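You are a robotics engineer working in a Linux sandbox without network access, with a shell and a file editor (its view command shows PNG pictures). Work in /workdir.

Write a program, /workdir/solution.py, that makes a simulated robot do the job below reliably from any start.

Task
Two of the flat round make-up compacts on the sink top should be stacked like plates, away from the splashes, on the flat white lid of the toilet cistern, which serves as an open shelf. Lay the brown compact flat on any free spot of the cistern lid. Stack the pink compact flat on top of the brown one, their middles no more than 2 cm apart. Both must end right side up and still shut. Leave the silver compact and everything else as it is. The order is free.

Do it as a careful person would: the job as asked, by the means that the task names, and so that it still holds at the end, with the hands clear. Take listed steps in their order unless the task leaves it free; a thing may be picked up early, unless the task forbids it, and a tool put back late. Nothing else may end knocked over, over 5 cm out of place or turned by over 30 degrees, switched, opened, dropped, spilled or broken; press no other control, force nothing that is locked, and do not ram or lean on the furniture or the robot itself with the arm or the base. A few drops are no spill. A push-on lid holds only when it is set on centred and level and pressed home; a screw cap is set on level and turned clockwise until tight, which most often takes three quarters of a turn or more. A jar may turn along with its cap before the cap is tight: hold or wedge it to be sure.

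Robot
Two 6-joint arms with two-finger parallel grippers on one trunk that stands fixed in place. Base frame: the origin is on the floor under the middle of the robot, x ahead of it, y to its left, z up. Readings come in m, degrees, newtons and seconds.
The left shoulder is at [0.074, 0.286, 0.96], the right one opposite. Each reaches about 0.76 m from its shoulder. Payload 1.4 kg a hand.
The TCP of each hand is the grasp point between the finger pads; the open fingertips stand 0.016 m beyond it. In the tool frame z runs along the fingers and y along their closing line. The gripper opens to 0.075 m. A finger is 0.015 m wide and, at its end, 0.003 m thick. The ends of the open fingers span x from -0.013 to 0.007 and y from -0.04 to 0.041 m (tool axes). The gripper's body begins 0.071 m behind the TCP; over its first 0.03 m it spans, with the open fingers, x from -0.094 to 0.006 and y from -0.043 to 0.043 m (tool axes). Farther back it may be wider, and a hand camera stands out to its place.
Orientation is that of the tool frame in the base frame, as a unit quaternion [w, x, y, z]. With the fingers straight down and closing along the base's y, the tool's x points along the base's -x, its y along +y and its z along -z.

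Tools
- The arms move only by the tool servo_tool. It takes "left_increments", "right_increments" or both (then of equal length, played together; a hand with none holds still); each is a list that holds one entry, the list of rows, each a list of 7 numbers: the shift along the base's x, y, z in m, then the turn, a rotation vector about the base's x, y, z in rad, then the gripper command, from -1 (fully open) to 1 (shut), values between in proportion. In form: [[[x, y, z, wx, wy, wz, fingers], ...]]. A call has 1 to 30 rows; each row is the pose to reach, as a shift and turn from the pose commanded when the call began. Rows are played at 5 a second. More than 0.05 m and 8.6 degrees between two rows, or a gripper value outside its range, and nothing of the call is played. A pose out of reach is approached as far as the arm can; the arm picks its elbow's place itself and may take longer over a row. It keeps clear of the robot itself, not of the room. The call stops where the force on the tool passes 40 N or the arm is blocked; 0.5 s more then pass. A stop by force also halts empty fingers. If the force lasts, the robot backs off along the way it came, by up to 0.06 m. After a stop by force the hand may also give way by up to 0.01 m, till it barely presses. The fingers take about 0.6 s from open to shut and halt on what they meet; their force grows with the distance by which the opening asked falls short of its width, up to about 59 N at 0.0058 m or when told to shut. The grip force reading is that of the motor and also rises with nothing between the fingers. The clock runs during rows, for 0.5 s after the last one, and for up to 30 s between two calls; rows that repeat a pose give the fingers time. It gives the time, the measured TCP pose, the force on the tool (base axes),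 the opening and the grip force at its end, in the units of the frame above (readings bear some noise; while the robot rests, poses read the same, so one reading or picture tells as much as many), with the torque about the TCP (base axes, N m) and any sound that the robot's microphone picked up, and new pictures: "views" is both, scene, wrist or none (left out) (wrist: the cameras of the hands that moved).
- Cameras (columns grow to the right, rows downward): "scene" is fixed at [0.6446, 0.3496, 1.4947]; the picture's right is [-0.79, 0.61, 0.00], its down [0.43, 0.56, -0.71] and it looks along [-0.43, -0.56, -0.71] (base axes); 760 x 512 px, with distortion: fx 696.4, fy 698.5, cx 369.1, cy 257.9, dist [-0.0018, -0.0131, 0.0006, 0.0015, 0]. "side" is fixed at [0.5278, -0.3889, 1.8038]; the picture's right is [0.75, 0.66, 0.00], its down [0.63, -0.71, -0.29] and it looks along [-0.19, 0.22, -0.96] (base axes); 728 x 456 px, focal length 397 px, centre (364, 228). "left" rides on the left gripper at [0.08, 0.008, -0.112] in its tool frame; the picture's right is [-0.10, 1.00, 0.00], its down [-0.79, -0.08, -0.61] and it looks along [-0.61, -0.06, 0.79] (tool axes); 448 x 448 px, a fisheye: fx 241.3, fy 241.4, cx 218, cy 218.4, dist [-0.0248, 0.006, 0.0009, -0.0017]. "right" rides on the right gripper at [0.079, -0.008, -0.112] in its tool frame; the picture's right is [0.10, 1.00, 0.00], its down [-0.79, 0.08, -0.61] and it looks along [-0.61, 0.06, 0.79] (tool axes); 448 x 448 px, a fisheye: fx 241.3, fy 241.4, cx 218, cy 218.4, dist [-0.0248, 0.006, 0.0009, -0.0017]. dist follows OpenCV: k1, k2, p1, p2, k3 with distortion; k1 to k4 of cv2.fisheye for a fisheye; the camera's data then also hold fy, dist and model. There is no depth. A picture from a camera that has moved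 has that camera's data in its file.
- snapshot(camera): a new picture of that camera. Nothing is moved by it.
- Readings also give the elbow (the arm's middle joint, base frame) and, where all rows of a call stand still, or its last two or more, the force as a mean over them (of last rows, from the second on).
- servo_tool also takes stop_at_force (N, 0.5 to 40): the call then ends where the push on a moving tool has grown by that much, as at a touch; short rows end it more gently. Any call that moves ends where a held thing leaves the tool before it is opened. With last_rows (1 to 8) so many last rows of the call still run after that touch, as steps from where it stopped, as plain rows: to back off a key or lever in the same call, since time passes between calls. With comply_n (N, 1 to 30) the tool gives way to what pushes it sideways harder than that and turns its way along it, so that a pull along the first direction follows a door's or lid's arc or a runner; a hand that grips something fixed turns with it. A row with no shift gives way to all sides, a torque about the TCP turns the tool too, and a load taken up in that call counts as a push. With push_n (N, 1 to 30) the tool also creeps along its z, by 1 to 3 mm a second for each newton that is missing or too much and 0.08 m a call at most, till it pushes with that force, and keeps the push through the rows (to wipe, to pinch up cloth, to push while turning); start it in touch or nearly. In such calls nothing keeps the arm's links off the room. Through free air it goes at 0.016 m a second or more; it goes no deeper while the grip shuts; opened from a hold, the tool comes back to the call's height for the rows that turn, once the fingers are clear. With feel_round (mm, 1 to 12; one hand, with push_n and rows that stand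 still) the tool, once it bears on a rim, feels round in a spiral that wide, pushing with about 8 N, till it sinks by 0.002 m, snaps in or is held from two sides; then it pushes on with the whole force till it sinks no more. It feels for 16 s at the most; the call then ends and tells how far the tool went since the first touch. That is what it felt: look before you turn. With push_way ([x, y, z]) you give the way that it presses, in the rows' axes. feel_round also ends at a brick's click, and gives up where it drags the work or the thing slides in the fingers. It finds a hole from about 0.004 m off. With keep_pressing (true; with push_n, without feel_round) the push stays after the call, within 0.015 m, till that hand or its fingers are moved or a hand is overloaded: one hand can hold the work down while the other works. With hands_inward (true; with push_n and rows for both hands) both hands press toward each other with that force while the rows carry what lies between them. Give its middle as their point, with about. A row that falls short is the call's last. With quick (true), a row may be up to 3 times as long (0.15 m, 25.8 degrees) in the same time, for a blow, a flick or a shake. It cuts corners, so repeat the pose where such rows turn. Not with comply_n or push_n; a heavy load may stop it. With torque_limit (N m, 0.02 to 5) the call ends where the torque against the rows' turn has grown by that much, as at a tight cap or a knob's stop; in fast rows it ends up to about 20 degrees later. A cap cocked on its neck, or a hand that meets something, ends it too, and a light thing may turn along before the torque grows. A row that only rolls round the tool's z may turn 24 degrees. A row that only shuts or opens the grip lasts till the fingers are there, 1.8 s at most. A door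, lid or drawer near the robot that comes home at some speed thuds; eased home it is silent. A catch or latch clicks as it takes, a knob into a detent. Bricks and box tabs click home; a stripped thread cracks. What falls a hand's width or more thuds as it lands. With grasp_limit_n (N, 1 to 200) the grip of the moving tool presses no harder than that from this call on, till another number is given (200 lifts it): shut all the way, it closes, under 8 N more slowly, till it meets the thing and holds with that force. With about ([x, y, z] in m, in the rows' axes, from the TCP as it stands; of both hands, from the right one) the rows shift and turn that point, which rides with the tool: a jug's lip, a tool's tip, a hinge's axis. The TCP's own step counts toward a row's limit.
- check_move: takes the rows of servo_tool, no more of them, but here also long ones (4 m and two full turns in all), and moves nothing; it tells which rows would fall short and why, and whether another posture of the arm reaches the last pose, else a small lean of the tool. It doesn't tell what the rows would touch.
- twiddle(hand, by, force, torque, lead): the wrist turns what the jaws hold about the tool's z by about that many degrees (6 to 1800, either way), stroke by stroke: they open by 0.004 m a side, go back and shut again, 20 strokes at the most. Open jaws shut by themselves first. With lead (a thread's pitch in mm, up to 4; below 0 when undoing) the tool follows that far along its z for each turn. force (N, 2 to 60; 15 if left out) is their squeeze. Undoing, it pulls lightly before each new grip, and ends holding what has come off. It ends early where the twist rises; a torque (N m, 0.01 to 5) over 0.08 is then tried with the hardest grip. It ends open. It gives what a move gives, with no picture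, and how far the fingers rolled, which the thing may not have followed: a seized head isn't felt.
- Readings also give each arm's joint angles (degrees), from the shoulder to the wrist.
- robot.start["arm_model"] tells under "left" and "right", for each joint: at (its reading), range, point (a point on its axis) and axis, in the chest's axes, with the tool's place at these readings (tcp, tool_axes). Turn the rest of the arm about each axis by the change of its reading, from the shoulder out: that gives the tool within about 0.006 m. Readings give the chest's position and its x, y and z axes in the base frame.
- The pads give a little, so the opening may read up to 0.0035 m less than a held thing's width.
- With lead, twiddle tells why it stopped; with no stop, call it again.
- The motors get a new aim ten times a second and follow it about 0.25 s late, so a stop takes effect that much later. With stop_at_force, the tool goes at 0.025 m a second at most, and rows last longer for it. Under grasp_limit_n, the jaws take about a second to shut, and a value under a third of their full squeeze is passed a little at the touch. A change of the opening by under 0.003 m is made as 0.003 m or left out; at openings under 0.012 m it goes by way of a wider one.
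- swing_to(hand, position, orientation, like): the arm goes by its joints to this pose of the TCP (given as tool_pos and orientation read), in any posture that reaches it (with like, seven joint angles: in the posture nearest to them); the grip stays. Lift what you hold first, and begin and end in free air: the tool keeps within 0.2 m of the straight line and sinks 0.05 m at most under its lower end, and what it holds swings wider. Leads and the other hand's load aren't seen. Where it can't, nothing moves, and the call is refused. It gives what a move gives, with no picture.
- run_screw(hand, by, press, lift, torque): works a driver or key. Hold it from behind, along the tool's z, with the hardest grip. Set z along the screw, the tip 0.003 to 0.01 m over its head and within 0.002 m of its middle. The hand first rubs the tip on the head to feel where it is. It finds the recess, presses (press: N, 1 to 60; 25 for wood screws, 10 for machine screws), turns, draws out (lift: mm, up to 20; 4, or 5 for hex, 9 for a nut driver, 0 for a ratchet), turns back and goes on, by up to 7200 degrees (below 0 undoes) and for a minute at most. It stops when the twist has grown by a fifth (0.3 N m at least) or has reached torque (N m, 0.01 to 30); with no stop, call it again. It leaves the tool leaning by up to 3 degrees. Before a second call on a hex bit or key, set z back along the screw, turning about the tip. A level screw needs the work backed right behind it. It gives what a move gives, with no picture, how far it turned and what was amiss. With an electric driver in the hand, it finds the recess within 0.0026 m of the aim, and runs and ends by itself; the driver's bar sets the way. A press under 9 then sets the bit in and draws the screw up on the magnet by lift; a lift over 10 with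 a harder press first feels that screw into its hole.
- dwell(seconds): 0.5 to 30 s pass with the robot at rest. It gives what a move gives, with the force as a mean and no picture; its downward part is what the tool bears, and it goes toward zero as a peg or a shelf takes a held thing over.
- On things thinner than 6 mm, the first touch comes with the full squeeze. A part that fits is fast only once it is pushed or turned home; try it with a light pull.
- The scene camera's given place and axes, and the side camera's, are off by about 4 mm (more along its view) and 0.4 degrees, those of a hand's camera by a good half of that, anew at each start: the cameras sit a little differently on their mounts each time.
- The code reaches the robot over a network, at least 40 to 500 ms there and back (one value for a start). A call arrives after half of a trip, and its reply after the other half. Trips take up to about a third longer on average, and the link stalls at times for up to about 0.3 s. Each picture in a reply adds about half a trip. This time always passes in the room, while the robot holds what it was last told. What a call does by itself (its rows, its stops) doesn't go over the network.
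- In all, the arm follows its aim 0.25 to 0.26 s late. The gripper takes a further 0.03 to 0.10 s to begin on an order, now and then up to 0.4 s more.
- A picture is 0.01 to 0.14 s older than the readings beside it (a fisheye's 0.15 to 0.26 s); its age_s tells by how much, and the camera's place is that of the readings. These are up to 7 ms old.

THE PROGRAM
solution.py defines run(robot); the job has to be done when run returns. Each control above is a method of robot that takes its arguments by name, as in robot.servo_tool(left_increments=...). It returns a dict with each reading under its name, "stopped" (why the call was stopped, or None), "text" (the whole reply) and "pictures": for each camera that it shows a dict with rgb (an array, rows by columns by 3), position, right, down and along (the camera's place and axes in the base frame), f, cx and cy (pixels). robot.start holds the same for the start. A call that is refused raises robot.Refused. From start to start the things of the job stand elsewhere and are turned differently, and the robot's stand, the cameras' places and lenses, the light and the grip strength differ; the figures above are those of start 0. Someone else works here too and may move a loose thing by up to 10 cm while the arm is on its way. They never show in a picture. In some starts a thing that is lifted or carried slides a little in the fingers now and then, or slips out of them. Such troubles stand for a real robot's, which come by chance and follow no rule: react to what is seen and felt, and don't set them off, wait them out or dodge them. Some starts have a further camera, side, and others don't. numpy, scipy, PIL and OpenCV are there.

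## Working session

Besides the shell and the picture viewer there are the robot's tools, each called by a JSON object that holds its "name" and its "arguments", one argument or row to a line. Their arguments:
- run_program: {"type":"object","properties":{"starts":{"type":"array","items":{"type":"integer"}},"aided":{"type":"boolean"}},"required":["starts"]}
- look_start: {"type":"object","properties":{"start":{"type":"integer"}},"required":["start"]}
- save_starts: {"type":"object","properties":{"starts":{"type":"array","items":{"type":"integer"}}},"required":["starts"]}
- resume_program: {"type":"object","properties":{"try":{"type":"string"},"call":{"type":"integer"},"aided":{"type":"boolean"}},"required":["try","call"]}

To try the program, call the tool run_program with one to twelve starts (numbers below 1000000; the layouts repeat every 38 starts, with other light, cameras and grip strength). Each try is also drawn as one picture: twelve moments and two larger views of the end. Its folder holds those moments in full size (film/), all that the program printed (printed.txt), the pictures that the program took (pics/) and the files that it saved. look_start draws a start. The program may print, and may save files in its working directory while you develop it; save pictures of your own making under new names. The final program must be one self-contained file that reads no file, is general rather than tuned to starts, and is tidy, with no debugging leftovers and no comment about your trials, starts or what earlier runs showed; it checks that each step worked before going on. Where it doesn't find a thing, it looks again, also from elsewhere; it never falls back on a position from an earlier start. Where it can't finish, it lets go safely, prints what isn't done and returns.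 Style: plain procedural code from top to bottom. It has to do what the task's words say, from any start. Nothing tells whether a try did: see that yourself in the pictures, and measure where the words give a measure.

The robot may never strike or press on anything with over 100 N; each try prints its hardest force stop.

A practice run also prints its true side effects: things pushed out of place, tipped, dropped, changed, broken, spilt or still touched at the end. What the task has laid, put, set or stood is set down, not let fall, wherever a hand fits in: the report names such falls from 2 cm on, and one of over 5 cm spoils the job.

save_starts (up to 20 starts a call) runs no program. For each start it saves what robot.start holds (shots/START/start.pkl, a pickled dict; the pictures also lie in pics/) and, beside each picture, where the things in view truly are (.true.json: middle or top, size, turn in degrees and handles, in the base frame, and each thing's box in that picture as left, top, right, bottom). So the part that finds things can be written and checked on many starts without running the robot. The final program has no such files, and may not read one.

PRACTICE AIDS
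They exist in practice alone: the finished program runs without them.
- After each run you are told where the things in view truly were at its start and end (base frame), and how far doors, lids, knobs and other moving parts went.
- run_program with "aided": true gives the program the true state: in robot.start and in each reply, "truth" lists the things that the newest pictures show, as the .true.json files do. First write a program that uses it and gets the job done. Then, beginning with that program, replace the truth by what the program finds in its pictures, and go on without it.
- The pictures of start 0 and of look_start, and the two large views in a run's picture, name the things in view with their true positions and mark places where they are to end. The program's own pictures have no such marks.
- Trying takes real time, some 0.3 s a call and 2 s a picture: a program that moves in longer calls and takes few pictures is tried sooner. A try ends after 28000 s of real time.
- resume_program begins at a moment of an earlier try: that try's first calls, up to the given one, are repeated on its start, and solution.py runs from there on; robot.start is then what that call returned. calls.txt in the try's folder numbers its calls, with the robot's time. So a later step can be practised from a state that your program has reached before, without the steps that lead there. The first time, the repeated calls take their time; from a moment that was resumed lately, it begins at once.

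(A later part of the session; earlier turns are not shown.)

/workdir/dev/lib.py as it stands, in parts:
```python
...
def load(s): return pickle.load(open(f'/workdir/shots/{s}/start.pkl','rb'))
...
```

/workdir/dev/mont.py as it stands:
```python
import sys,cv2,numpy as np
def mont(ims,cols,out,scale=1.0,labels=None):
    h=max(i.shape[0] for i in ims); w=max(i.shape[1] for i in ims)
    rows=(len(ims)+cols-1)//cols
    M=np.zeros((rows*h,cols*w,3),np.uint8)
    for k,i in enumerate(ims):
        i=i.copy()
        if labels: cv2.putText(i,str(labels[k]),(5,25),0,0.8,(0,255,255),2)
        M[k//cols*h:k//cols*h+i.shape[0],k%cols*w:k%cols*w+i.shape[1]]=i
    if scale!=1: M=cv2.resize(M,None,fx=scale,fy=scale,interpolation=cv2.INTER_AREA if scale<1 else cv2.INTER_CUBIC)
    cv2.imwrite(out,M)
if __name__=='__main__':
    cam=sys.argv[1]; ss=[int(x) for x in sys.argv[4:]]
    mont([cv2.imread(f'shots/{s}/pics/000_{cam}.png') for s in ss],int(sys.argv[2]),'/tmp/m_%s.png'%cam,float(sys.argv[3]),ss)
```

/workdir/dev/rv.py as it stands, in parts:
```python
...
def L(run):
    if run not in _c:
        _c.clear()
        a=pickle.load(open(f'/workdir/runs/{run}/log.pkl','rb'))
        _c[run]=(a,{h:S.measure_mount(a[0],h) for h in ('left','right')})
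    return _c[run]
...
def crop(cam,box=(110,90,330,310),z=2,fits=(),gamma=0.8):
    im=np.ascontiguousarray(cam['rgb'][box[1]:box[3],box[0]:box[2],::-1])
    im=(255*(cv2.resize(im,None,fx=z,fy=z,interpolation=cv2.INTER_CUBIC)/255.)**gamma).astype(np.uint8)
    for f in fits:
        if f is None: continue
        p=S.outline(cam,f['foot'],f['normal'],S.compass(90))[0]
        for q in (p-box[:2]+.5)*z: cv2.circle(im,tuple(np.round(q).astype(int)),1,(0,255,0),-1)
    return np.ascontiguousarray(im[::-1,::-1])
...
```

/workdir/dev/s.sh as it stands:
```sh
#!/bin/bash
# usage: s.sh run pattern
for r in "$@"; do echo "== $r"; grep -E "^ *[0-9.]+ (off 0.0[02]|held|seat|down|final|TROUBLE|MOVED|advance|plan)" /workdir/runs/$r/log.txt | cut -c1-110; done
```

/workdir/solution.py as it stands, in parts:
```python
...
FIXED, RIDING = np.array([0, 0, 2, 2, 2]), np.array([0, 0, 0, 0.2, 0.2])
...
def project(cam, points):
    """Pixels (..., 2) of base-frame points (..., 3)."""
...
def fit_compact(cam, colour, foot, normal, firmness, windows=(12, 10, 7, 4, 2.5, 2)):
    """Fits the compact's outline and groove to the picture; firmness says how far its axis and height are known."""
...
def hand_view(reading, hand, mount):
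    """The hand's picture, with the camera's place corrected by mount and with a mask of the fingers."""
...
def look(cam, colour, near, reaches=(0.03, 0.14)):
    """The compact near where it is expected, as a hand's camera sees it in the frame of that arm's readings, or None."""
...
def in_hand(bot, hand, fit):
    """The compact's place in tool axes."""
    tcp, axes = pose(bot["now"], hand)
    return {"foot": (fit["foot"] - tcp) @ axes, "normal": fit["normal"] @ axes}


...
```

```bash
cd /workdir && dev/s.sh 009_start0 009_start22 009_start18 009_start31
```

```text
== 009_start0
   4.6 advance brown [0.3524 0.019  0.8354] right [0. 0.]
  10.1 plan [40. 44.] 0.0 text 93.0
  16.0 off 0.025 [ 2.4 -0.8  2.1] tips [20.3 19.6] bite -19.4
  20.1 off 0.002 [6.9 0.9 0.9] tips [1.9 2.8] bite 7.6
  25.1 off 0.002 [-3.3 -4.2 -0.6] tips [1.4 0.2] bite 10.0
  30.1 off 0.002 [1.3 1.2 2.7] tips [3.6 4.7] bite 11.3
  33.9 off 0.002 [2.2 0.7 0.1] tips [1.2 1.8] bite 13.2
  39.3 held [ 4.2  0.2 22.6] [43.3 -0.7] bite 7.2
  42.7 held [ 4.   0.5 22. ] [42.8 -1.1] bite 8.0
  49.3 held [-0.1  2.2 41.4] [53.  -1.6] bite -17.8
  61.2 advance pink [0.457  0.0174 0.844 ] right [0. 0.]
  69.6 plan [40. 44.] 0.0 text 105.0
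  75.6 off 0.025 [2.6 1.1 1.5] tips [19.4 19.3] bite -18.7
  78.4 off 0.002 [-0.4  0.5  1.7] tips [3.3 3. ] bite 10.6
  83.5 off 0.002 [2.1 0.6 0. ] tips [1.7 1.2] bite 13.3
  88.8 held [ 8.   0.5 17.1] [43.8 -0.2] bite 12.6
  92.3 held [ 7.9  0.2 16.3] [44.  -0.8] bite 12.8
  98.5 held [ 7.3  0.5 17.5] [44.7  0.1] bite 13.6
  98.5 seat [ 3.9  1.5 -0.1] 53.9755
 101.0 held [ 7.4  0.2 17.9] [44.7  0.3] bite 13.5
 101.0 seat [-0.7 -3.   0.1] 15.2875
 106.5 down [-0.4 -2.2  0.1] 0.8407
 112.2 final seat [ 0.2 -3.7  0.1] 2.6789
== 009_start22
   4.8 advance brown [0.4689 0.0419 0.844 ] right [0. 0.]
  11.4 plan [40. 44.] 0.0 text 168.0
  19.1 off 0.025 [-2.1 -0.8  1. ] tips [18.7 19.4] bite -23.0
  22.8 off 0.002 [ 3.9 -3.8  0. ] tips [1.2 1.7] bite 11.6
  29.3 held [11.3  0.5 16.2] [44.9 -0.1] bite 8.1
  33.8 held [11.3  0.1 15.8] [44.5  0.1] bite 8.0
  41.5 held [10.4  0.2 17.3] [44.4 -0.2] bite 9.3
  57.6 advance pink [0.7047 0.0483 0.844 ] left [0.     0.0386]
  65.2 plan [-20.  52.] 0.0 text 114.0
  72.4 off 0.025 [-4.6 -2.8  1.8] tips [17.1 17.5] bite -25.9
  77.8 off 0.002 [ 0.4 -2.5  0.4] tips [2.1 1.1] bite 12.7
  84.4 held [ 5.3 -1.5 20.5] [52.3  0.1] bite 10.4
  91.9 held [ 7.4 -0.9 17.7] [53.1  0.8] bite 13.7
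 109.2 advance pink [0.588  0.0453 0.8493] right [0. 0.]
 118.8 plan [35. 44.] 0.0 text 111.0
 126.2 off 0.025 [ 0.9 -1.7  1.4] tips [19.1 19.5] bite -20.3
 129.9 off 0.002 [ 3.9  0.5 -1. ] tips [0.2 0.6] bite 12.6
 136.8 held [ 8.4  0.4 15.8] [43.8  0.3] bite 12.2
 139.6 TROUBLE the right arm stopped: stopped in row 4 (right hand): the held thing left the tool; the command
 153.6 advance pink [0.5705 0.0243 0.8478] right [0. 0.]
 159.8 plan [35. 44.] 0.0 text 102.0
 167.3 off 0.025 [ 5.4 -2.1  1.8] tips [19.6 19.4] bite -16.2
 172.6 off 0.002 [ 2.8 -3.  -0.9] tips [0.8 0.3] bite 13.6
 179.5 held [ 8.4  0.6 15.4] [44.3 -0.1] bite 12.2
 183.8 held [ 7.7  0.5 15.1] [43.9 -0.3] bite 13.1
 193.0 held [ 7.6  0.1 16.6] [44.5 -0.1] bite 13.3
 193.0 seat [-2.2 -1.2 -0. ] 47.7708
 196.4 held [ 7.5  0.4 16.5] [44.5  0.1] bite 13.4
 196.4 seat [ 4.5 -2.2 -0.1] 17.6297
 203.0 down [ 0.9 -1.5 -0. ] 1.0603
 209.8 final seat [ 1.8 -4.2 -0.1] 2.7952
== 009_start18
   4.2 advance brown [ 0.4587 -0.0273  0.844 ] right [0. 0.]
  10.1 plan [20. 44.] 0.0 text 66.0
  17.2 off 0.025 [ 1.2 -1.  -1.8] tips [16.  16.1] bite -16.7
  23.6 off 0.002 [ 2.   0.1 -0. ] tips [1.3 1.5] bite 13.5
  30.0 held [ 7.4 -0.1 16.6] [44.4  0.1] bite 13.5
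  33.2 TROUBLE the right arm stopped: stopped in row 7 (right hand): the held thing left the tool; the command
  46.2 advance brown [ 0.4064 -0.059   0.8354] right [0. 0.]
  52.5 plan [ 0. 44.] 0.0 text 45.0
  61.3 off 0.025 [ 0.2 -1.1 -3.5] tips [14.7 14.2] bite -15.9
  67.6 off 0.002 [ 2.2 -0.4 -0.2] tips [1.2 1.3] bite 13.4
  73.8 held [ 7.1 -0.2 17.4] [44.5  0.1] bite 13.9
  77.7 held [ 7.3 -0.1 17.4] [44.6  0.1] bite 13.7
  85.0 held [ 6.8  0.2 17.5] [44.8  0.2] bite 14.4
 100.6 advance pink [ 0.6631 -0.0095  0.8439] right [0.0006 0.    ]
 109.9 plan [25. 50.] 0.0 text 108.0
 118.5 off 0.025 [-0.4  0.1 -3.6] tips [11.7 12.9] bite -16.3
 125.2 off 0.002 [-5.7 -2.9  0.6] tips [2.2 1.6] bite 6.3
 131.3 off 0.002 [-1.8 -2.1 -0. ] tips [1.3 1.2] bite 10.9
 137.5 off 0.002 [ 0.5 -1.8 -0.6] tips [0.8 0.6] bite 13.8
 143.2 held [ 7.6 -0.2 16.2] [51.3  0.4] bite 13.1
 148.6 held [ 6.9  0.  17.1] [48.7  0.2] bite 14.3
 156.1 held [16.8  0.4 25.1] [48.4  0.2] bite 1.0
 156.1 seat [-0.2  0.9  0. ] 38.4761
 159.5 held [17.2 -0.1 24.8] [48.4  0.4] bite 0.4
 159.5 seat [-2.1 -0.1  0.2] 16.3185
 165.8 down [ 4.1 -0.1 -0.5] 1.9189
 172.4 final seat [-1.9 -3.7  0.2] 0.2553
== 009_start31
   4.5 advance brown [ 0.5717 -0.0161  0.8439] right [0. 0.]
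   9.5 plan [30. 44.] 0.0 text 150.0
  17.2 off 0.025 [ 2.4  3.6 -0.5] tips [17.3 17.7] bite -17.0
  21.1 off 0.002 [-0.2  1.4  0.2] tips [1.9 1.4] bite 12.3
  26.4 held [ 6.9 -0.  18.6] [44.3  0. ] bite 12.9
  29.5 held [ 6.2 -0.2 19.1] [43.8 -0.3] bite 12.3
  35.6 held [ 5.3 -0.5 19.9] [44.5 -0.1] bite 11.1
  48.6 advance pink [0.6854 0.0051 0.8439] right [0.     0.0021]
  56.7 plan [25. 54.] 0.0056 text 69.0
  63.0 off 0.025 [-5.3  5.  -0.8] tips [14.2 14.1] bite -24.0
  65.1 off 0.025 [-0.5  0.8 -1.9] tips [13.2 13. ] bite -18.1
  70.2 off 0.002 [ 1.  -1.8 -1.2] tips [-0.1  0. ] bite 14.8
  75.4 held [ 7.8  2.8 16. ] [55.   0.5] bite 12.8
  79.4 held [10.   0.2 12.6] [55.2  0. ] bite 8.9
  86.5 held [ 8.   0.5 13.6] [53.9 -0.1] bite 11.7
  86.5 seat [ 2.9 -0.6 -0.2] 49.3567
  89.1 held [ 7.4  0.1 14.4] [53.7 -0. ] bite 12.7
  89.1 seat [-3.5 -0.8  0.2] 14.2274
  95.4 down [ 1.7 -1.5 -0.1] 2.0199
 101.0 final seat [-3.9 -2.9  0.3] 0.3467
```

View /workdir/runs/009_start22/film.png

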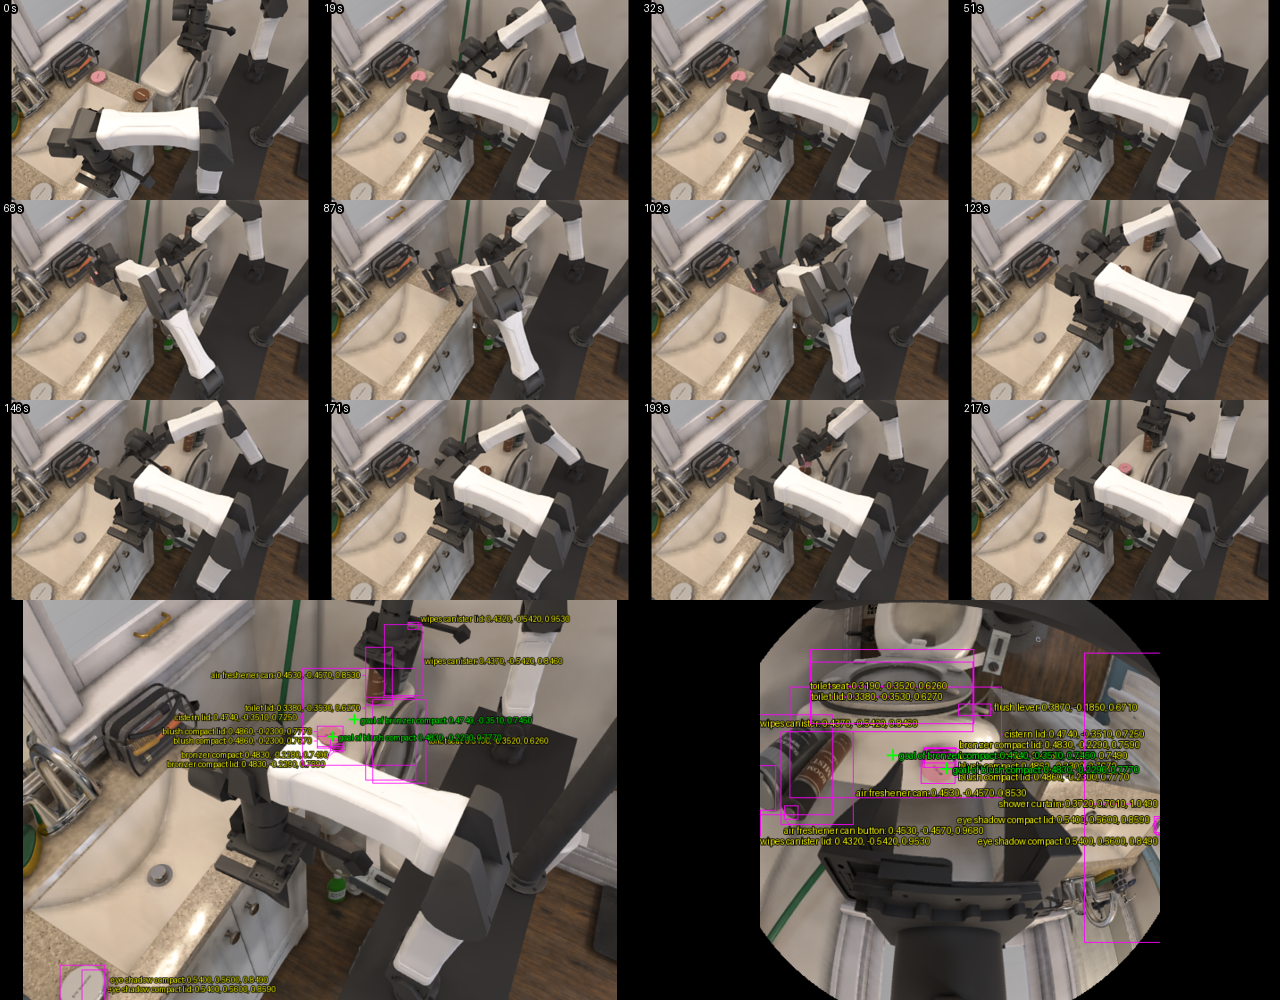

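```bash
cd /workdir && python3 dev/rv.py 4 009_start0:33.9,39.3,42.7,49.3 009_start18:143.2,148.6,156.1,159.5 009_start31:70.2,75.4,79.4,86.5; sed -n '/^  33.9/,/^  61.2/p' runs/009_start0/log.txt | cut -c1-120; sed -n '/^ 143.2/,/^ 172.4/p' runs/009_start18/log.txt | cut -c1-120
```

```text
  33.9   [23] right [0.3498 0.0149 0.8719] F [-0.1 -0.8  1.6] w 0.075 0.1 
  33.9 look brown [0.3558 0.0184 0.8543] [-2.1  0.9] q 0.8 text 87.0 8
  33.9 off 0.002 [2.2 0.7 0.1] tips [1.2 1.8] bite 13.2
  36.5   [24] right [0.3495 0.015  0.8718] F [-2.3 -2.2  0.9] w 0.068 28.3 
  38.4   [25] right [0.3451 0.0091 0.8923] F [ 0.9 -0.3 -2.1] w 0.068 28.8 
  39.3   [26] right [0.3451 0.0091 0.8924] F [-0.6 -0.8 -2.7] w 0.068 27.7 
  39.3 look brown [0.3548 0.0166 0.873 ] [-0.6  1.5] q 0.91 text 93.0 2
  39.3 held [ 4.2  0.2 22.6] [43.3 -0.7] bite 7.2
  41.9   [27] right [ 0.3918 -0.057   0.9141] F [-2.2 -1.1 -1.8] w 0.0672 27.9 
  42.7   [28] right [ 0.3919 -0.057   0.9141] F [-1.5 -0.8 -1.2] w 0.0672 27.8 
  42.7 look brown [ 0.4046 -0.0559  0.8957] [-2.4  0.9] q 0.98 text 54.0 2
  42.7 held [ 4.   0.5 22. ] [42.8 -1.1] bite 8.0
  46.1   [29] right [ 0.3861 -0.2652  0.9092] F [ 2.2  1.2 -0.5] w 0.0672 28.0 
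  48.4   [30] right [ 0.3824 -0.2687  0.8013] F [-0.4  1.8  1.8] w 0.0672 28.4 
  49.3   [31] right [ 0.3823 -0.2687  0.8012] F [-0.7  1.9  2.1] w 0.0672 28.2 
  49.3 look brown [ 0.4078 -0.2824  0.7715] [ 7.6 -4.4] q 0.76 text 156.0 4
  49.3 held [-0.1  2.2 41.4] [53.  -1.6] bite -17.8
  51.4   [32] right [ 0.3829 -0.2696  0.7841] F [-0.5  1.6  1.9] w 0.0672 28.4 
  53.2   [33] right [ 0.3824 -0.2701  0.7663] F [-1.2 -0.1  2. ] w 0.0672 28.5 
  55.1   [34] right [ 0.385  -0.2705  0.7657] F [-3.9  0.7  6.6] w 0.0672 28.0 
  57.6   [35] right [ 0.3851 -0.2702  0.7662] F [-0.6  0.7  1.1] w 0.075 0.0 
  60.3   [36] right [ 0.3541 -0.2572  0.8246] F [ 0.1 -1.  -2.3] w 0.075 0.1 
  61.2   [37] right [ 0.3541 -0.2572  0.8247] F [ 1.4  0.  -0.9] w 0.075 0.0 
 143.2   [75] right [ 0.6577 -0.0079  0.8527] F [-2.2 -2.2 -1.5] w 0.0685 26.4 
 143.2 look pink [ 0.6631 -0.0053  0.8358] [6.2 2.1] q 0.9 text 54.0 2
 143.2 held [ 7.6 -0.2 16.2] [51.3  0.4] bite 13.1
 147.4   [76] right [ 0.4255 -0.0602  0.8884] F [-2.4 -3.7 -1.3] w 0.0685 26.1 
 148.6   [77] right [ 0.418  -0.0652  0.8817] F [-3.7 -4.2 -1.5] w 0.0685 25.9 
 148.6 look pink [ 0.4259 -0.0654  0.865 ] [ 1.4 -0.8] q 0.91 text 21.0 2
 148.6 held [ 6.9  0.  17.1] [48.7  0.2] bite 14.3
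 152.8   [78] right [ 0.4252 -0.2651  0.8879] F [ 2.   1.1 -1.9] w 0.0665 31.8 
 155.0   [79] right [ 0.4309 -0.2721  0.8157] F [0.2 0.1 1.5] w 0.0665 31.9 
 156.1   [80] right [ 0.4308 -0.2722  0.8157] F [-0.5  1.3  1.2] w 0.0665 32.2 
 156.1 look pink [ 0.4347 -0.276   0.786 ] [5.5 0.6] q 0.86 text 45.0 4
 156.1 held [16.8  0.4 25.1] [48.4  0.2] bite 1.0
 156.1 look brown [ 0.4292 -0.2772  0.7303] [5.9 0.3] q 0.85 text 15.0 8
 156.1 seat [-0.2  0.9  0. ] 38.4761
 158.3   [81] right [ 0.4285 -0.2731  0.794 ] F [-0.5  0.9  1. ] w 0.0665 31.5 
 159.5   [82] right [ 0.4285 -0.2732  0.794 ] F [-0.2  0.4  1.5] w 0.0665 31.9 
 159.5 look pink [ 0.4316 -0.2772  0.7642] [5.9 0.7] q 0.86 text 45.0 4
 159.5 held [17.2 -0.1 24.8] [48.4  0.4] bite 0.4
 159.5 look brown [ 0.4298 -0.2769  0.7304] [ 6.6 -0.2] q 0.96 text 21.0 2
 159.5 seat [-2.1 -0.1  0.2] 16.3185
 161.4   [83] right [ 0.4224 -0.2744  0.7836] F [0.1 0.6 1.8] w 0.0665 31.4 
 163.6   [84] right [ 0.4308 -0.2733  0.779 ] F [-1.3  0.4  4.8] w 0.0665 32.1 
 165.8   [85] right [ 0.4323 -0.2732  0.7789] F [-2.1  0.6  5.7] w 0.0665 31.0 
 165.8 down [ 4.1 -0.1 -0.5] 1.9189
 168.3   [86] right [ 0.4295 -0.2736  0.7748] F [-1.2  1.3  3.5] w 0.075 0.1 
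 171.3   [87] right [ 0.3988 -0.2596  0.8365] F [ 1.2 -1.3 -2. ] w 0.075 0.1 
 172.4   [88] right [ 0.3989 -0.2596  0.8366] F [ 0.7 -1.5 -2.8] w 0.075 0.1 
```

View /tmp/m.png

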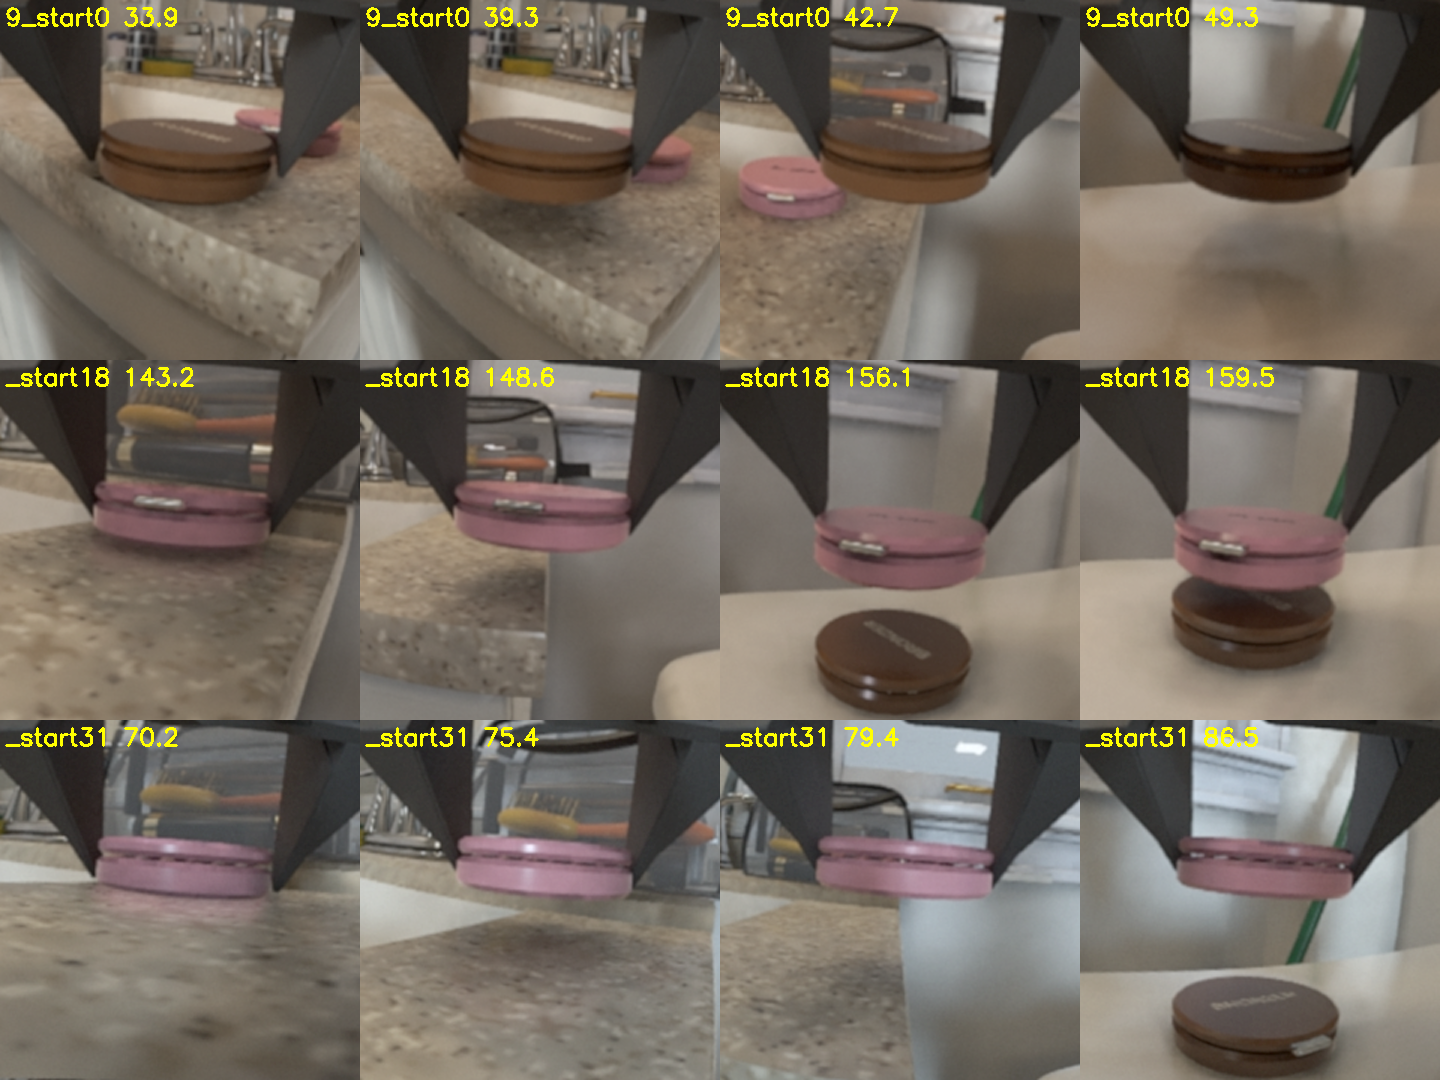

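```bash
cd /workdir && cat > dev/t14.py <<'E'
# refit the held looks with a prior on the place
import sys,pickle,glob,numpy as np
sys.path.insert(0,'/workdir'); sys.path.insert(0,'/workdir/dev')
import solution as S
from rv import L
for run in sys.argv[1:]:
    a,m=L(run); looks=pickle.load(open(f'/workdir/runs/{run}/looks.pkl','rb'))
    print('==',run)
    for k,colour,near,reaches,screen,fit in looks:
        if reaches!=(0.02,): continue
        r=a[k]; hand='right' if 'right' in r['pictures'] else 'left'
        cam=S.hand_view(r,hand,m[hand]); bot={'now':r}
        def d(f):
            h=S.in_hand(bot,hand,f); tip=S.TIP-h['foot']
            return '(%5.1f %5.1f %4.1f|%4.1f q%.2f)'%(1000*tip@h['normal'],1000*tip@np.cross([0,1,0],h['normal']),1000*h['foot'][1],np.degrees(np.arctan2(-h['normal'][0],-h['normal'][2])),f.get('quality',0))
        out=[d(near),d(fit) if fit else 'None']
        for firm in (0.1,0.25):
            F=np.array([firm,firm,firm/3,0.2,0.2])
            fits=[S.fit_compact(cam,colour,near['foot']-dz*near['normal'],near['normal'],F,w) for dz,w in ((0,(4,3,2)),(0,(9,6,4,2.5,2)),(0.009,(9,6,4,2.5,2)))]
            out.append(d(max(fits,key=lambda f:f['quality'])))
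        print('%5.1f %-5s'%(r['t'],colour),*out)
E
python3 dev/t14.py 009_start0 009_start18 009_start31 009_start22 008_start3 008_start8
```

```text
== 009_start0
 39.3 brown (  1.4   0.6  0.0|44.0 q0.00) (  3.0  -5.3  0.2|43.3 q0.91) (  3.0  -5.4  0.2|43.3 q0.91) (  2.8  -4.7  0.3|43.4 q0.92)
 42.7 brown (  3.0  -5.3  0.2|43.3 q0.00) (  2.5  -5.0  0.5|42.8 q0.98) (  2.5  -5.0  0.5|42.8 q0.98) (  2.5  -5.0  0.5|42.8 q0.98)
 49.3 brown (  2.5  -5.0  0.5|42.8 q0.00) ( 10.0 -23.3  2.2|53.0 q0.76) ( 10.3 -20.9  0.9|54.5 q0.68) (  9.6 -16.9  1.6|53.7 q0.69)
 88.8 pink  (  1.4   0.6  0.0|44.0 q0.00) (  1.6   1.3  0.5|43.8 q0.89) (  1.6   1.3  0.5|43.9 q0.89) (  1.6   1.2  0.5|43.8 q0.89)
 92.3 pink  (  1.6   1.3  0.5|43.8 q0.00) (  0.9   1.8  0.2|44.0 q0.89) (  0.9   1.7  0.2|44.0 q0.89) (  0.9   1.8  0.3|44.1 q0.89)
 98.5 pink  (  0.9   1.8  0.2|44.0 q0.00) (  1.4   0.5  0.5|44.7 q0.82) (  1.4   0.5  0.5|44.7 q0.82) (  1.4   0.5  0.5|44.7 q0.82)
101.0 pink  (  1.4   0.5  0.5|44.7 q0.00) (  1.8   0.2  0.2|44.7 q0.77) (  1.8   0.1  0.2|44.7 q0.77) (  1.7   0.4  0.2|44.7 q0.77)
== 009_start18
 30.0 brown (  1.5   0.9 -0.0|44.4 q0.00) (  0.9   1.1 -0.1|44.4 q0.92) (  0.9   1.1 -0.1|44.4 q0.92) (  0.9   1.1 -0.1|44.4 q0.92)
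 73.8 brown (  1.2   0.9 -0.0|44.6 q0.00) (  1.2   0.3 -0.2|44.5 q0.92) (  1.2   0.3 -0.2|44.5 q0.92) (  1.2   0.4 -0.2|44.5 q0.92)
 77.7 brown (  1.2   0.3 -0.2|44.5 q0.00) (  1.3   0.4 -0.1|44.6 q0.91) (  1.3   0.5 -0.1|44.6 q0.91) (  1.3   0.4 -0.0|44.6 q0.91)
 85.0 brown (  1.3   0.4 -0.1|44.6 q0.00) (  1.0   0.0  0.2|44.8 q0.96) (  1.0   0.1  0.1|44.8 q0.96) (  1.0   0.1  0.1|44.8 q0.96)
143.2 pink  (  1.2  -2.7 -0.0|50.3 q0.00) (  0.9   1.5 -0.2|51.3 q0.90) (  0.9   1.4 -0.2|51.3 q0.91) (  0.9   1.3 -0.2|51.2 q0.91)
148.6 pink  (  0.9   1.5 -0.2|51.3 q0.00) (  0.9   0.3  0.0|48.7 q0.91) (  0.9   0.3  0.0|48.7 q0.91) (  0.9   0.4  0.0|48.7 q0.91)
156.1 pink  (  0.9   0.3  0.0|48.7 q0.00) ( 13.6   0.9  0.4|48.4 q0.86) ( 13.6   1.0  0.4|48.4 q0.86) ( 13.6   1.0  0.4|48.4 q0.86)
159.5 pink  ( 13.6   0.9  0.4|48.4 q0.00) ( 13.7   1.4 -0.1|48.4 q0.86) ( 13.6   1.6 -0.0|48.4 q0.86) ( 13.6   1.5 -0.0|48.4 q0.86)
== 009_start31
 26.4 brown (  2.1  -0.5 -0.0|44.1 q0.00) (  1.9  -0.6 -0.0|44.3 q0.82) (  1.9  -0.6  0.0|44.3 q0.82) (  1.9  -0.6 -0.0|44.3 q0.83)
 29.5 brown (  1.9  -0.6 -0.0|44.3 q0.00) (  1.8  -1.4 -0.2|43.8 q0.74) (  1.7  -1.3 -0.1|43.8 q0.74) (  1.8  -1.4 -0.1|43.8 q0.73)
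 35.6 brown (  1.8  -1.4 -0.2|43.8 q0.00) (  1.7  -2.7 -0.5|44.5 q0.71) (  1.7  -2.7 -0.5|44.5 q0.71) (  1.7  -2.6 -0.5|44.5 q0.71)
 75.4 pink  ( -0.0  -0.6 -0.0|54.2 q0.00) (  1.0   1.7  2.8|55.0 q0.82) (  1.0   5.2  0.6|55.1 q0.78) (  1.1   4.8  0.5|55.3 q0.82)
 79.4 pink  (  1.0   1.7  2.8|55.0 q0.00) (  0.9   5.7  0.2|55.2 q0.88) (  0.9   5.7  0.2|55.2 q0.88) (  0.9   5.6  0.2|55.2 q0.88)
 86.5 pink  (  0.9   5.7  0.2|55.2 q0.00) ( -0.2   3.8  0.5|53.9 q0.75) ( -0.2   3.8  0.5|54.0 q0.75) ( -0.2   3.9  0.5|54.0 q0.75)
 89.1 pink  ( -0.2   3.8  0.5|53.9 q0.00) ( -0.3   2.8  0.1|53.7 q0.76) ( -0.3   2.9  0.0|53.6 q0.76) ( -0.3   2.7  0.1|53.6 q0.76)
== 009_start22
 29.3 brown (  3.6   4.5  0.0|44.9 q0.00) (  3.3   4.1  0.5|44.9 q0.89) (  3.3   4.1  0.6|44.9 q0.90) (  3.3   4.1  0.6|44.9 q0.90)
 33.8 brown (  3.3   4.1  0.5|44.9 q0.00) (  3.0   4.5  0.1|44.5 q0.87) (  3.0   4.5  0.1|44.5 q0.87) (  3.0   4.4  0.1|44.5 q0.87)
 41.5 brown (  3.0   4.5  0.1|44.5 q0.00) (  3.4   2.8  0.2|44.4 q0.89) (  3.4   2.8  0.2|44.4 q0.89) (  3.4   2.9  0.3|44.4 q0.89)
 84.4 pink  (  1.4  -1.2  0.0|52.2 q0.00) (  1.7  -3.4 -1.5|52.3 q0.81) (  1.6  -2.2 -1.1|52.2 q0.81) (  1.6  -2.1 -1.1|52.3 q0.81)
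 91.9 pink  (  1.7  -3.4 -1.5|52.3 q0.00) (  1.7   0.1 -0.9|53.1 q0.85) (  1.7   0.1 -0.9|53.1 q0.85) (  1.7  -0.2 -0.9|52.9 q0.85)
136.8 pink  (  0.7   2.9  0.0|44.6 q0.00) (  0.9   2.4  0.4|43.8 q0.88) (  0.9   2.4  0.4|43.9 q0.88) (  0.9   2.6  0.4|43.9 q0.88)
179.5 pink  (  0.7   1.5  0.0|44.6 q0.00) (  0.6   2.7  0.6|44.3 q0.80) (  0.7   2.7  0.6|44.3 q0.80) (  0.7   2.6  0.6|44.3 q0.81)
183.8 pink  (  0.6   2.7  0.6|44.3 q0.00) ( -0.0   2.4  0.5|43.9 q0.86) ( -0.0   2.4  0.5|43.9 q0.86) ( -0.0   2.3  0.5|43.9 q0.86)
193.0 pink  ( -0.0   2.4  0.5|43.9 q0.00) (  1.0   1.3  0.1|44.5 q0.79) (  0.9   1.5  0.1|44.5 q0.76) (  0.9   1.6  0.1|44.5 q0.76)
196.4 pink  (  1.0   1.3  0.1|44.5 q0.00) (  0.9   1.3  0.4|44.5 q0.83) (  0.9   1.3  0.4|44.5 q0.83) (  0.9   1.3  0.4|44.5 q0.83)
== 008_start3
 24.7 brown (  1.1   1.1 -0.0|44.2 q0.00) (  0.5   1.3  0.2|44.1 q0.88) (  0.6   1.3  0.2|44.1 q0.88) (  0.6   1.3  0.2|44.1 q0.88)
 29.6 brown (  0.5   1.3  0.2|44.1 q0.00) (  5.1  -0.5  0.1|43.0 q0.87) (  5.1  -0.5  0.1|43.0 q0.87) (  5.1  -0.4  0.1|43.1 q0.87)
 32.6 brown (  5.1  -0.5  0.1|43.0 q0.00) (  4.9  -0.1 -0.0|43.1 q0.90) (  4.9  -0.1 -0.0|43.1 q0.90) (  5.0  -0.1 -0.0|43.0 q0.90)
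 68.4 pink  (  2.6  -1.0  0.0|43.9 q0.00) (  2.5   0.8  0.3|44.1 q0.89) (  2.5   0.8  0.3|44.1 q0.89) (  2.5   0.7  0.3|44.1 q0.89)
 73.4 pink  (  2.5   0.8  0.3|44.1 q0.00) (  1.9   2.2 -0.3|44.4 q0.86) (  1.9   2.2 -0.3|44.4 q0.86) (  2.0   2.2 -0.2|44.4 q0.87)
 76.3 pink  (  1.9   2.2 -0.3|44.4 q0.00) (  2.5   1.1  0.1|44.2 q0.83) (  2.5   1.2  0.1|44.2 q0.83) (  2.5   1.2  0.1|44.2 q0.83)
 78.6 pink  (  2.5   1.1  0.1|44.2 q0.00) (  2.4   0.5  0.3|44.3 q0.85) (  2.4   0.5  0.3|44.3 q0.85) (  2.3   0.7  0.2|44.3 q0.85)
 81.8 pink  (  2.4   0.5  0.3|44.3 q0.00) (  2.6   0.5  0.3|44.1 q0.81) (  2.6   0.5  0.3|44.1 q0.81) (  2.6   0.5  0.3|44.1 q0.81)
 84.5 pink  (  2.6   0.5  0.3|44.1 q0.00) (  2.6   1.2  0.2|44.5 q0.81) (  2.6   1.2  0.2|44.5 q0.81) (  2.6   1.1  0.2|44.5 q0.81)
 87.9 pink  (  2.6   1.2  0.2|44.5 q0.00) (  2.6   0.4  0.5|44.4 q0.85) (  2.6   0.3  0.5|44.4 q0.83) (  2.5   0.4  0.4|44.4 q0.85)
== 008_start8
 26.3 brown (  4.0   3.9 -0.0|44.7 q0.00) (  4.2   1.6  0.2|44.5 q0.88) (  4.3   1.4  0.3|44.4 q0.87) (  4.2   1.6  0.3|44.5 q0.87)
 31.0 brown (  4.2   1.6  0.2|44.5 q0.00) (  6.8   1.9  0.3|41.7 q0.81) (  6.8   1.9  0.3|41.7 q0.80) (  6.8   1.9  0.3|41.7 q0.81)
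 34.3 brown (  6.8   1.9  0.3|41.7 q0.00) (  6.7   1.9  0.0|41.7 q0.85) (  6.7   1.9  0.0|41.7 q0.85) (  6.7   1.9  0.0|41.7 q0.85)
 71.6 pink  (  2.4  -1.1  0.0|43.4 q0.00) (  2.3  -1.2 -0.5|43.3 q0.95) (  2.3  -1.2 -0.5|43.3 q0.95) (  2.3  -1.2 -0.5|43.3 q0.95)
 76.7 pink  (  2.3  -1.2 -0.5|43.3 q0.00) (  2.6  -1.2 -0.0|43.9 q0.93) (  2.6  -1.4 -0.1|43.9 q0.93) (  2.6  -1.2 -0.0|43.9 q0.93)
 79.9 pink  (  2.6  -1.2 -0.0|43.9 q0.00) (  2.5  -2.0  0.3|44.1 q0.90) (  2.5  -2.0  0.3|44.1 q0.90) (  2.5  -2.0  0.3|44.1 q0.90)
 82.6 pink  (  2.5  -2.0  0.3|44.1 q0.00) (  2.4  -1.9  0.7|44.1 q0.89) (  2.4  -1.9  0.7|44.1 q0.89) (  2.4  -1.9  0.7|44.1 q0.89)
```

```bash
cd /workdir && cat > dev/t15.py <<'E'
# show the looks of lowest quality
import sys,pickle,glob,numpy as np
sys.path.insert(0,'/workdir'); sys.path.insert(0,'/workdir/dev')
import solution as S
from rv import L,crop
from mont import mont
thr=float(sys.argv[1]); ims=[];lab=[];n=0
for run in sys.argv[2:]:
    run=run.split('/')[-1]
    a,m=L(run); looks=pickle.load(open(f'/workdir/runs/{run}/looks.pkl','rb'))
    for k,colour,near,reaches,screen,fit in looks:
        if reaches==(0.015,): continue
        n+=1
        if fit is not None and fit['quality']>thr: continue
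        r=a[k]; hand='right' if 'right' in r['pictures'] else 'left'
        cam=S.hand_view(r,hand,m[hand])
        c=S.project(cam,(fit or near)['foot']+[0,0,.009]).round().astype(int).clip(70,378)
        ims.append(crop(cam,(c[0]-70,c[1]-55,c[0]+70,c[1]+55),2,[fit])); lab.append('%s %.0f %s %.2f'%(run[:3]+run[9:],r['t'],colour[0],fit['quality'] if fit else 0))
print(n,len(ims)); mont(ims[:30],5,'/tmp/m.png',1,lab[:30])
E
python3 dev/t15.py 0.765 runs/008* runs/009*; sed -n '/^  76.3/,/^  84.5/p' runs/008_start3/log.txt | grep "look brown"
```

```text
258 9
  76.3 look brown [ 0.3742 -0.2552  0.7383] [3.8 0.3] q 0.95 text 15.0 4.9 shade [0.34 0.23 4.47] 2
  78.6 look brown [ 0.3869 -0.2615  0.7208] [15.8 -5.5] q 0.86 text 3.0 1.1 shade [0.5  0.26 3.67] 8
  81.8 look brown [ 0.3752 -0.2557  0.7404] [ 2.1 -0. ] q 0.76 text 15.0 2.6 shade [0.47 0.49 4.17] 8
```

View /tmp/m.png

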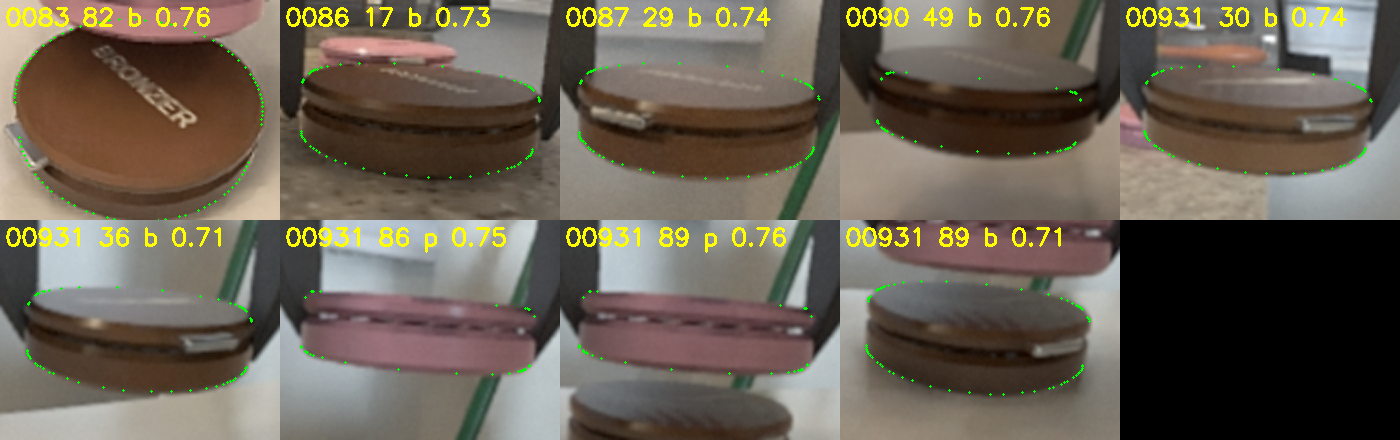

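```bash
cd /workdir && cat > dev/t16.py <<'E'
import sys,pickle,glob,numpy as np
sys.path.insert(0,'/workdir'); sys.path.insert(0,'/workdir/dev')
import solution as S
from rv import L
R=S.RIDING.copy()
for run in sys.argv[1:]:
    run=run.split('/')[-1]
    a,m=L(run); looks=pickle.load(open(f'/workdir/runs/{run}/looks.pkl','rb'))
    for k,colour,near,reaches,screen,fit in looks:
        if screen is False or reaches==(0.015,): continue
        r=a[k]; cam=S.hand_view(r,'right',m['right'])
        cam['screen']=np.unpackbits(screen)[:448*448].reshape(448,448).astype(np.float32)
        def d(f):
            if f is None: return 'None'
            e=(f['foot']-near['foot'])*1000; n=np.degrees(f['normal']-near['normal'])
            return '(%5.1f %5.1f %5.1f|%4.1f %4.1f q%.2f)'%(*e,*n[:2],f['quality'])
        out=[d(fit)]
        for F in ([0,0,0,1,1],[0,0,0.3,2,2]):
            S.RIDING=np.array(F,float); out.append(d(S.look(cam,colour,near)))
        print(run[:3]+run[9:],'%5.1f'%r['t'],*out)
E
python3 dev/t16.py runs/008* runs/009*
```

```text
0081  72.4 ( -1.3  -1.7   0.8|-0.2  0.0 q0.94) ( -1.3  -1.7   0.8|-0.1 -0.0 q0.94) ( -1.3  -1.7   0.9|-0.1 -0.0 q0.95)
0081  74.7 (  1.3   1.6   0.4| 1.3 -0.5 q0.87) (  1.4   1.4   0.7| 0.8 -0.1 q0.87) (  1.7   1.4   0.8| 0.4 -0.0 q0.87)
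00810  76.8 ( -0.4  -1.9   1.2|-0.3  0.1 q0.92) ( -0.5  -1.8   1.3|-0.2  0.1 q0.92) ( -0.6  -1.8   1.3|-0.1  0.0 q0.94)
00810  79.2 (  1.0   1.0   0.1| 0.4 -0.3 q0.92) (  1.0   1.0   0.1| 0.4 -0.3 q0.94) (  1.2   0.9   0.1| 0.2 -0.2 q0.94)
0083  76.3 ( -0.8  -2.3   1.0|-0.1  0.2 q0.95) ( -0.9  -2.3   1.1|-0.1  0.1 q0.92) ( -0.9  -2.3   1.1|-0.0  0.1 q0.92)
0083  78.6 ( 12.7  -6.3 -17.5|11.9 -5.8 q0.86) (  1.1   0.1   0.7| 0.6 -0.5 q0.86) (  1.7  -0.2   0.3| 0.3 -0.3 q0.87)
0083  81.8 (-11.6   5.8  19.5|-13.7  5.5 q0.76) None None
0083  84.5 (  0.3   2.1  -1.8| 1.5  0.5 q0.95) (  0.7   2.0  -2.0| 1.1  0.3 q0.94) (  0.8   1.9  -2.1| 0.7  0.2 q0.94)
0083  87.9 ( -0.9   0.5   0.7| 1.0 -0.7 q0.87) ( -0.7   0.4   0.7| 0.7 -0.5 q0.87) (  0.1  -0.0   0.3| 0.4 -0.3 q0.87)
0085  77.0 ( -0.2  -1.3   1.3|-0.2  0.4 q0.95) ( -0.4  -1.2   1.4|-0.1  0.2 q0.95) ( -0.4  -1.2   1.5|-0.1  0.1 q0.95)
0085  79.5 (  0.3   0.2   0.6| 0.8 -0.6 q0.84) (  0.4   0.1   0.7| 0.6 -0.5 q0.84) (  1.0  -0.2   0.4| 0.3 -0.3 q0.85)
0086  75.6 (  1.5  -2.3  -1.1|-0.9  0.6 q0.95) (  1.2  -2.2  -0.9|-0.6  0.4 q0.95) (  0.8  -2.0  -0.6|-0.3  0.2 q0.95)
0086  78.1 ( -2.0   1.1   1.1| 1.1 -0.7 q0.92) ( -1.8   1.0   1.1| 0.8 -0.5 q0.94) ( -1.5   0.9   1.1| 0.5 -0.3 q0.94)
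0087  78.7 (  0.2  -1.8  -0.7|-0.5  0.3 q0.95) (  0.0  -1.7  -0.6|-0.3  0.1 q0.94) ( -0.2  -1.7  -0.4|-0.1  0.1 q0.94)
0087  81.2 ( -1.7  -0.8   1.1| 0.9 -0.5 q0.85) ( -1.5  -0.9   1.2| 0.7 -0.3 q0.84) ( -1.0  -1.2   1.0| 0.3 -0.1 q0.84)
0088  79.9 ( -1.8  -2.5   0.7|-0.1 -0.1 q0.94) ( -1.8  -2.5   0.7|-0.1 -0.0 q0.95) ( -1.8  -2.5   0.7|-0.1 -0.0 q0.94)
0088  82.6 (  0.2   1.2   0.8| 1.0 -0.1 q0.84) (  0.4   1.1   0.8| 0.7  0.0 q0.84) (  1.3   0.8   0.4| 0.4  0.1 q0.85)
0089  79.0 ( -0.9  -3.2  -0.1|-0.1  0.8 q0.92) ( -1.2  -3.0   0.1|-0.0  0.5 q0.92) ( -1.3  -2.9   0.1| 0.0  0.3 q0.92)
0089  81.7 ( -2.4   1.9   0.9| 0.7 -0.3 q0.89) ( -2.2   1.8   0.9| 0.6 -0.2 q0.89) ( -1.9   1.7   0.9| 0.4 -0.2 q0.92)
0090  98.5 ( -0.9  -4.3  -0.9|-0.5  0.7 q0.92) ( -1.2  -4.1  -0.7|-0.3  0.4 q0.92) ( -1.6  -4.1  -0.5|-0.2  0.1 q0.92)
0090 101.0 ( -1.2   3.5   0.1| 1.1 -0.6 q0.87) ( -1.0   3.3   0.2| 0.8 -0.4 q0.87) ( -0.8   3.2   0.3| 0.3 -0.2 q0.87)
00918 156.1 ( -0.0  -0.0   2.0|-0.2  0.1 q0.85) ( -0.1  -0.1   2.0|-0.2  0.1 q0.85) ( -0.1  -0.0   2.0|-0.1  0.0 q0.84)
00918 159.5 (  0.6   0.3   0.1| 0.7 -0.5 q0.96) (  0.9   0.2   0.2| 0.4 -0.4 q0.96) (  1.0   0.1   0.2| 0.2 -0.2 q0.93)
00922 193.0 (  0.4  -1.5  -1.1|-0.0  0.3 q0.94) (  0.3  -1.5  -1.1|-0.0  0.1 q0.94) (  0.2  -1.4  -1.0| 0.0  0.1 q0.94)
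00922 196.4 ( -2.4   2.9   0.6| 1.1 -0.5 q0.83) ( -2.1   2.8   0.6| 0.8 -0.3 q0.83) ( -1.5   2.6   0.4| 0.4 -0.1 q0.83)
00931  86.5 ( -2.0  -2.7   1.6| 0.4  0.3 q0.87) ( -2.0  -2.8   1.6| 0.4  0.3 q0.87) (  1.5  -3.8  -0.4|-0.2  0.5 q0.86)
00931  89.1 (  1.8   1.1  -0.0|-0.5 -0.0 q0.71) (  1.8   1.0  -0.0|-0.4  0.0 q0.73) (  1.6   1.1  -0.0|-0.2  0.0 q0.73)
```

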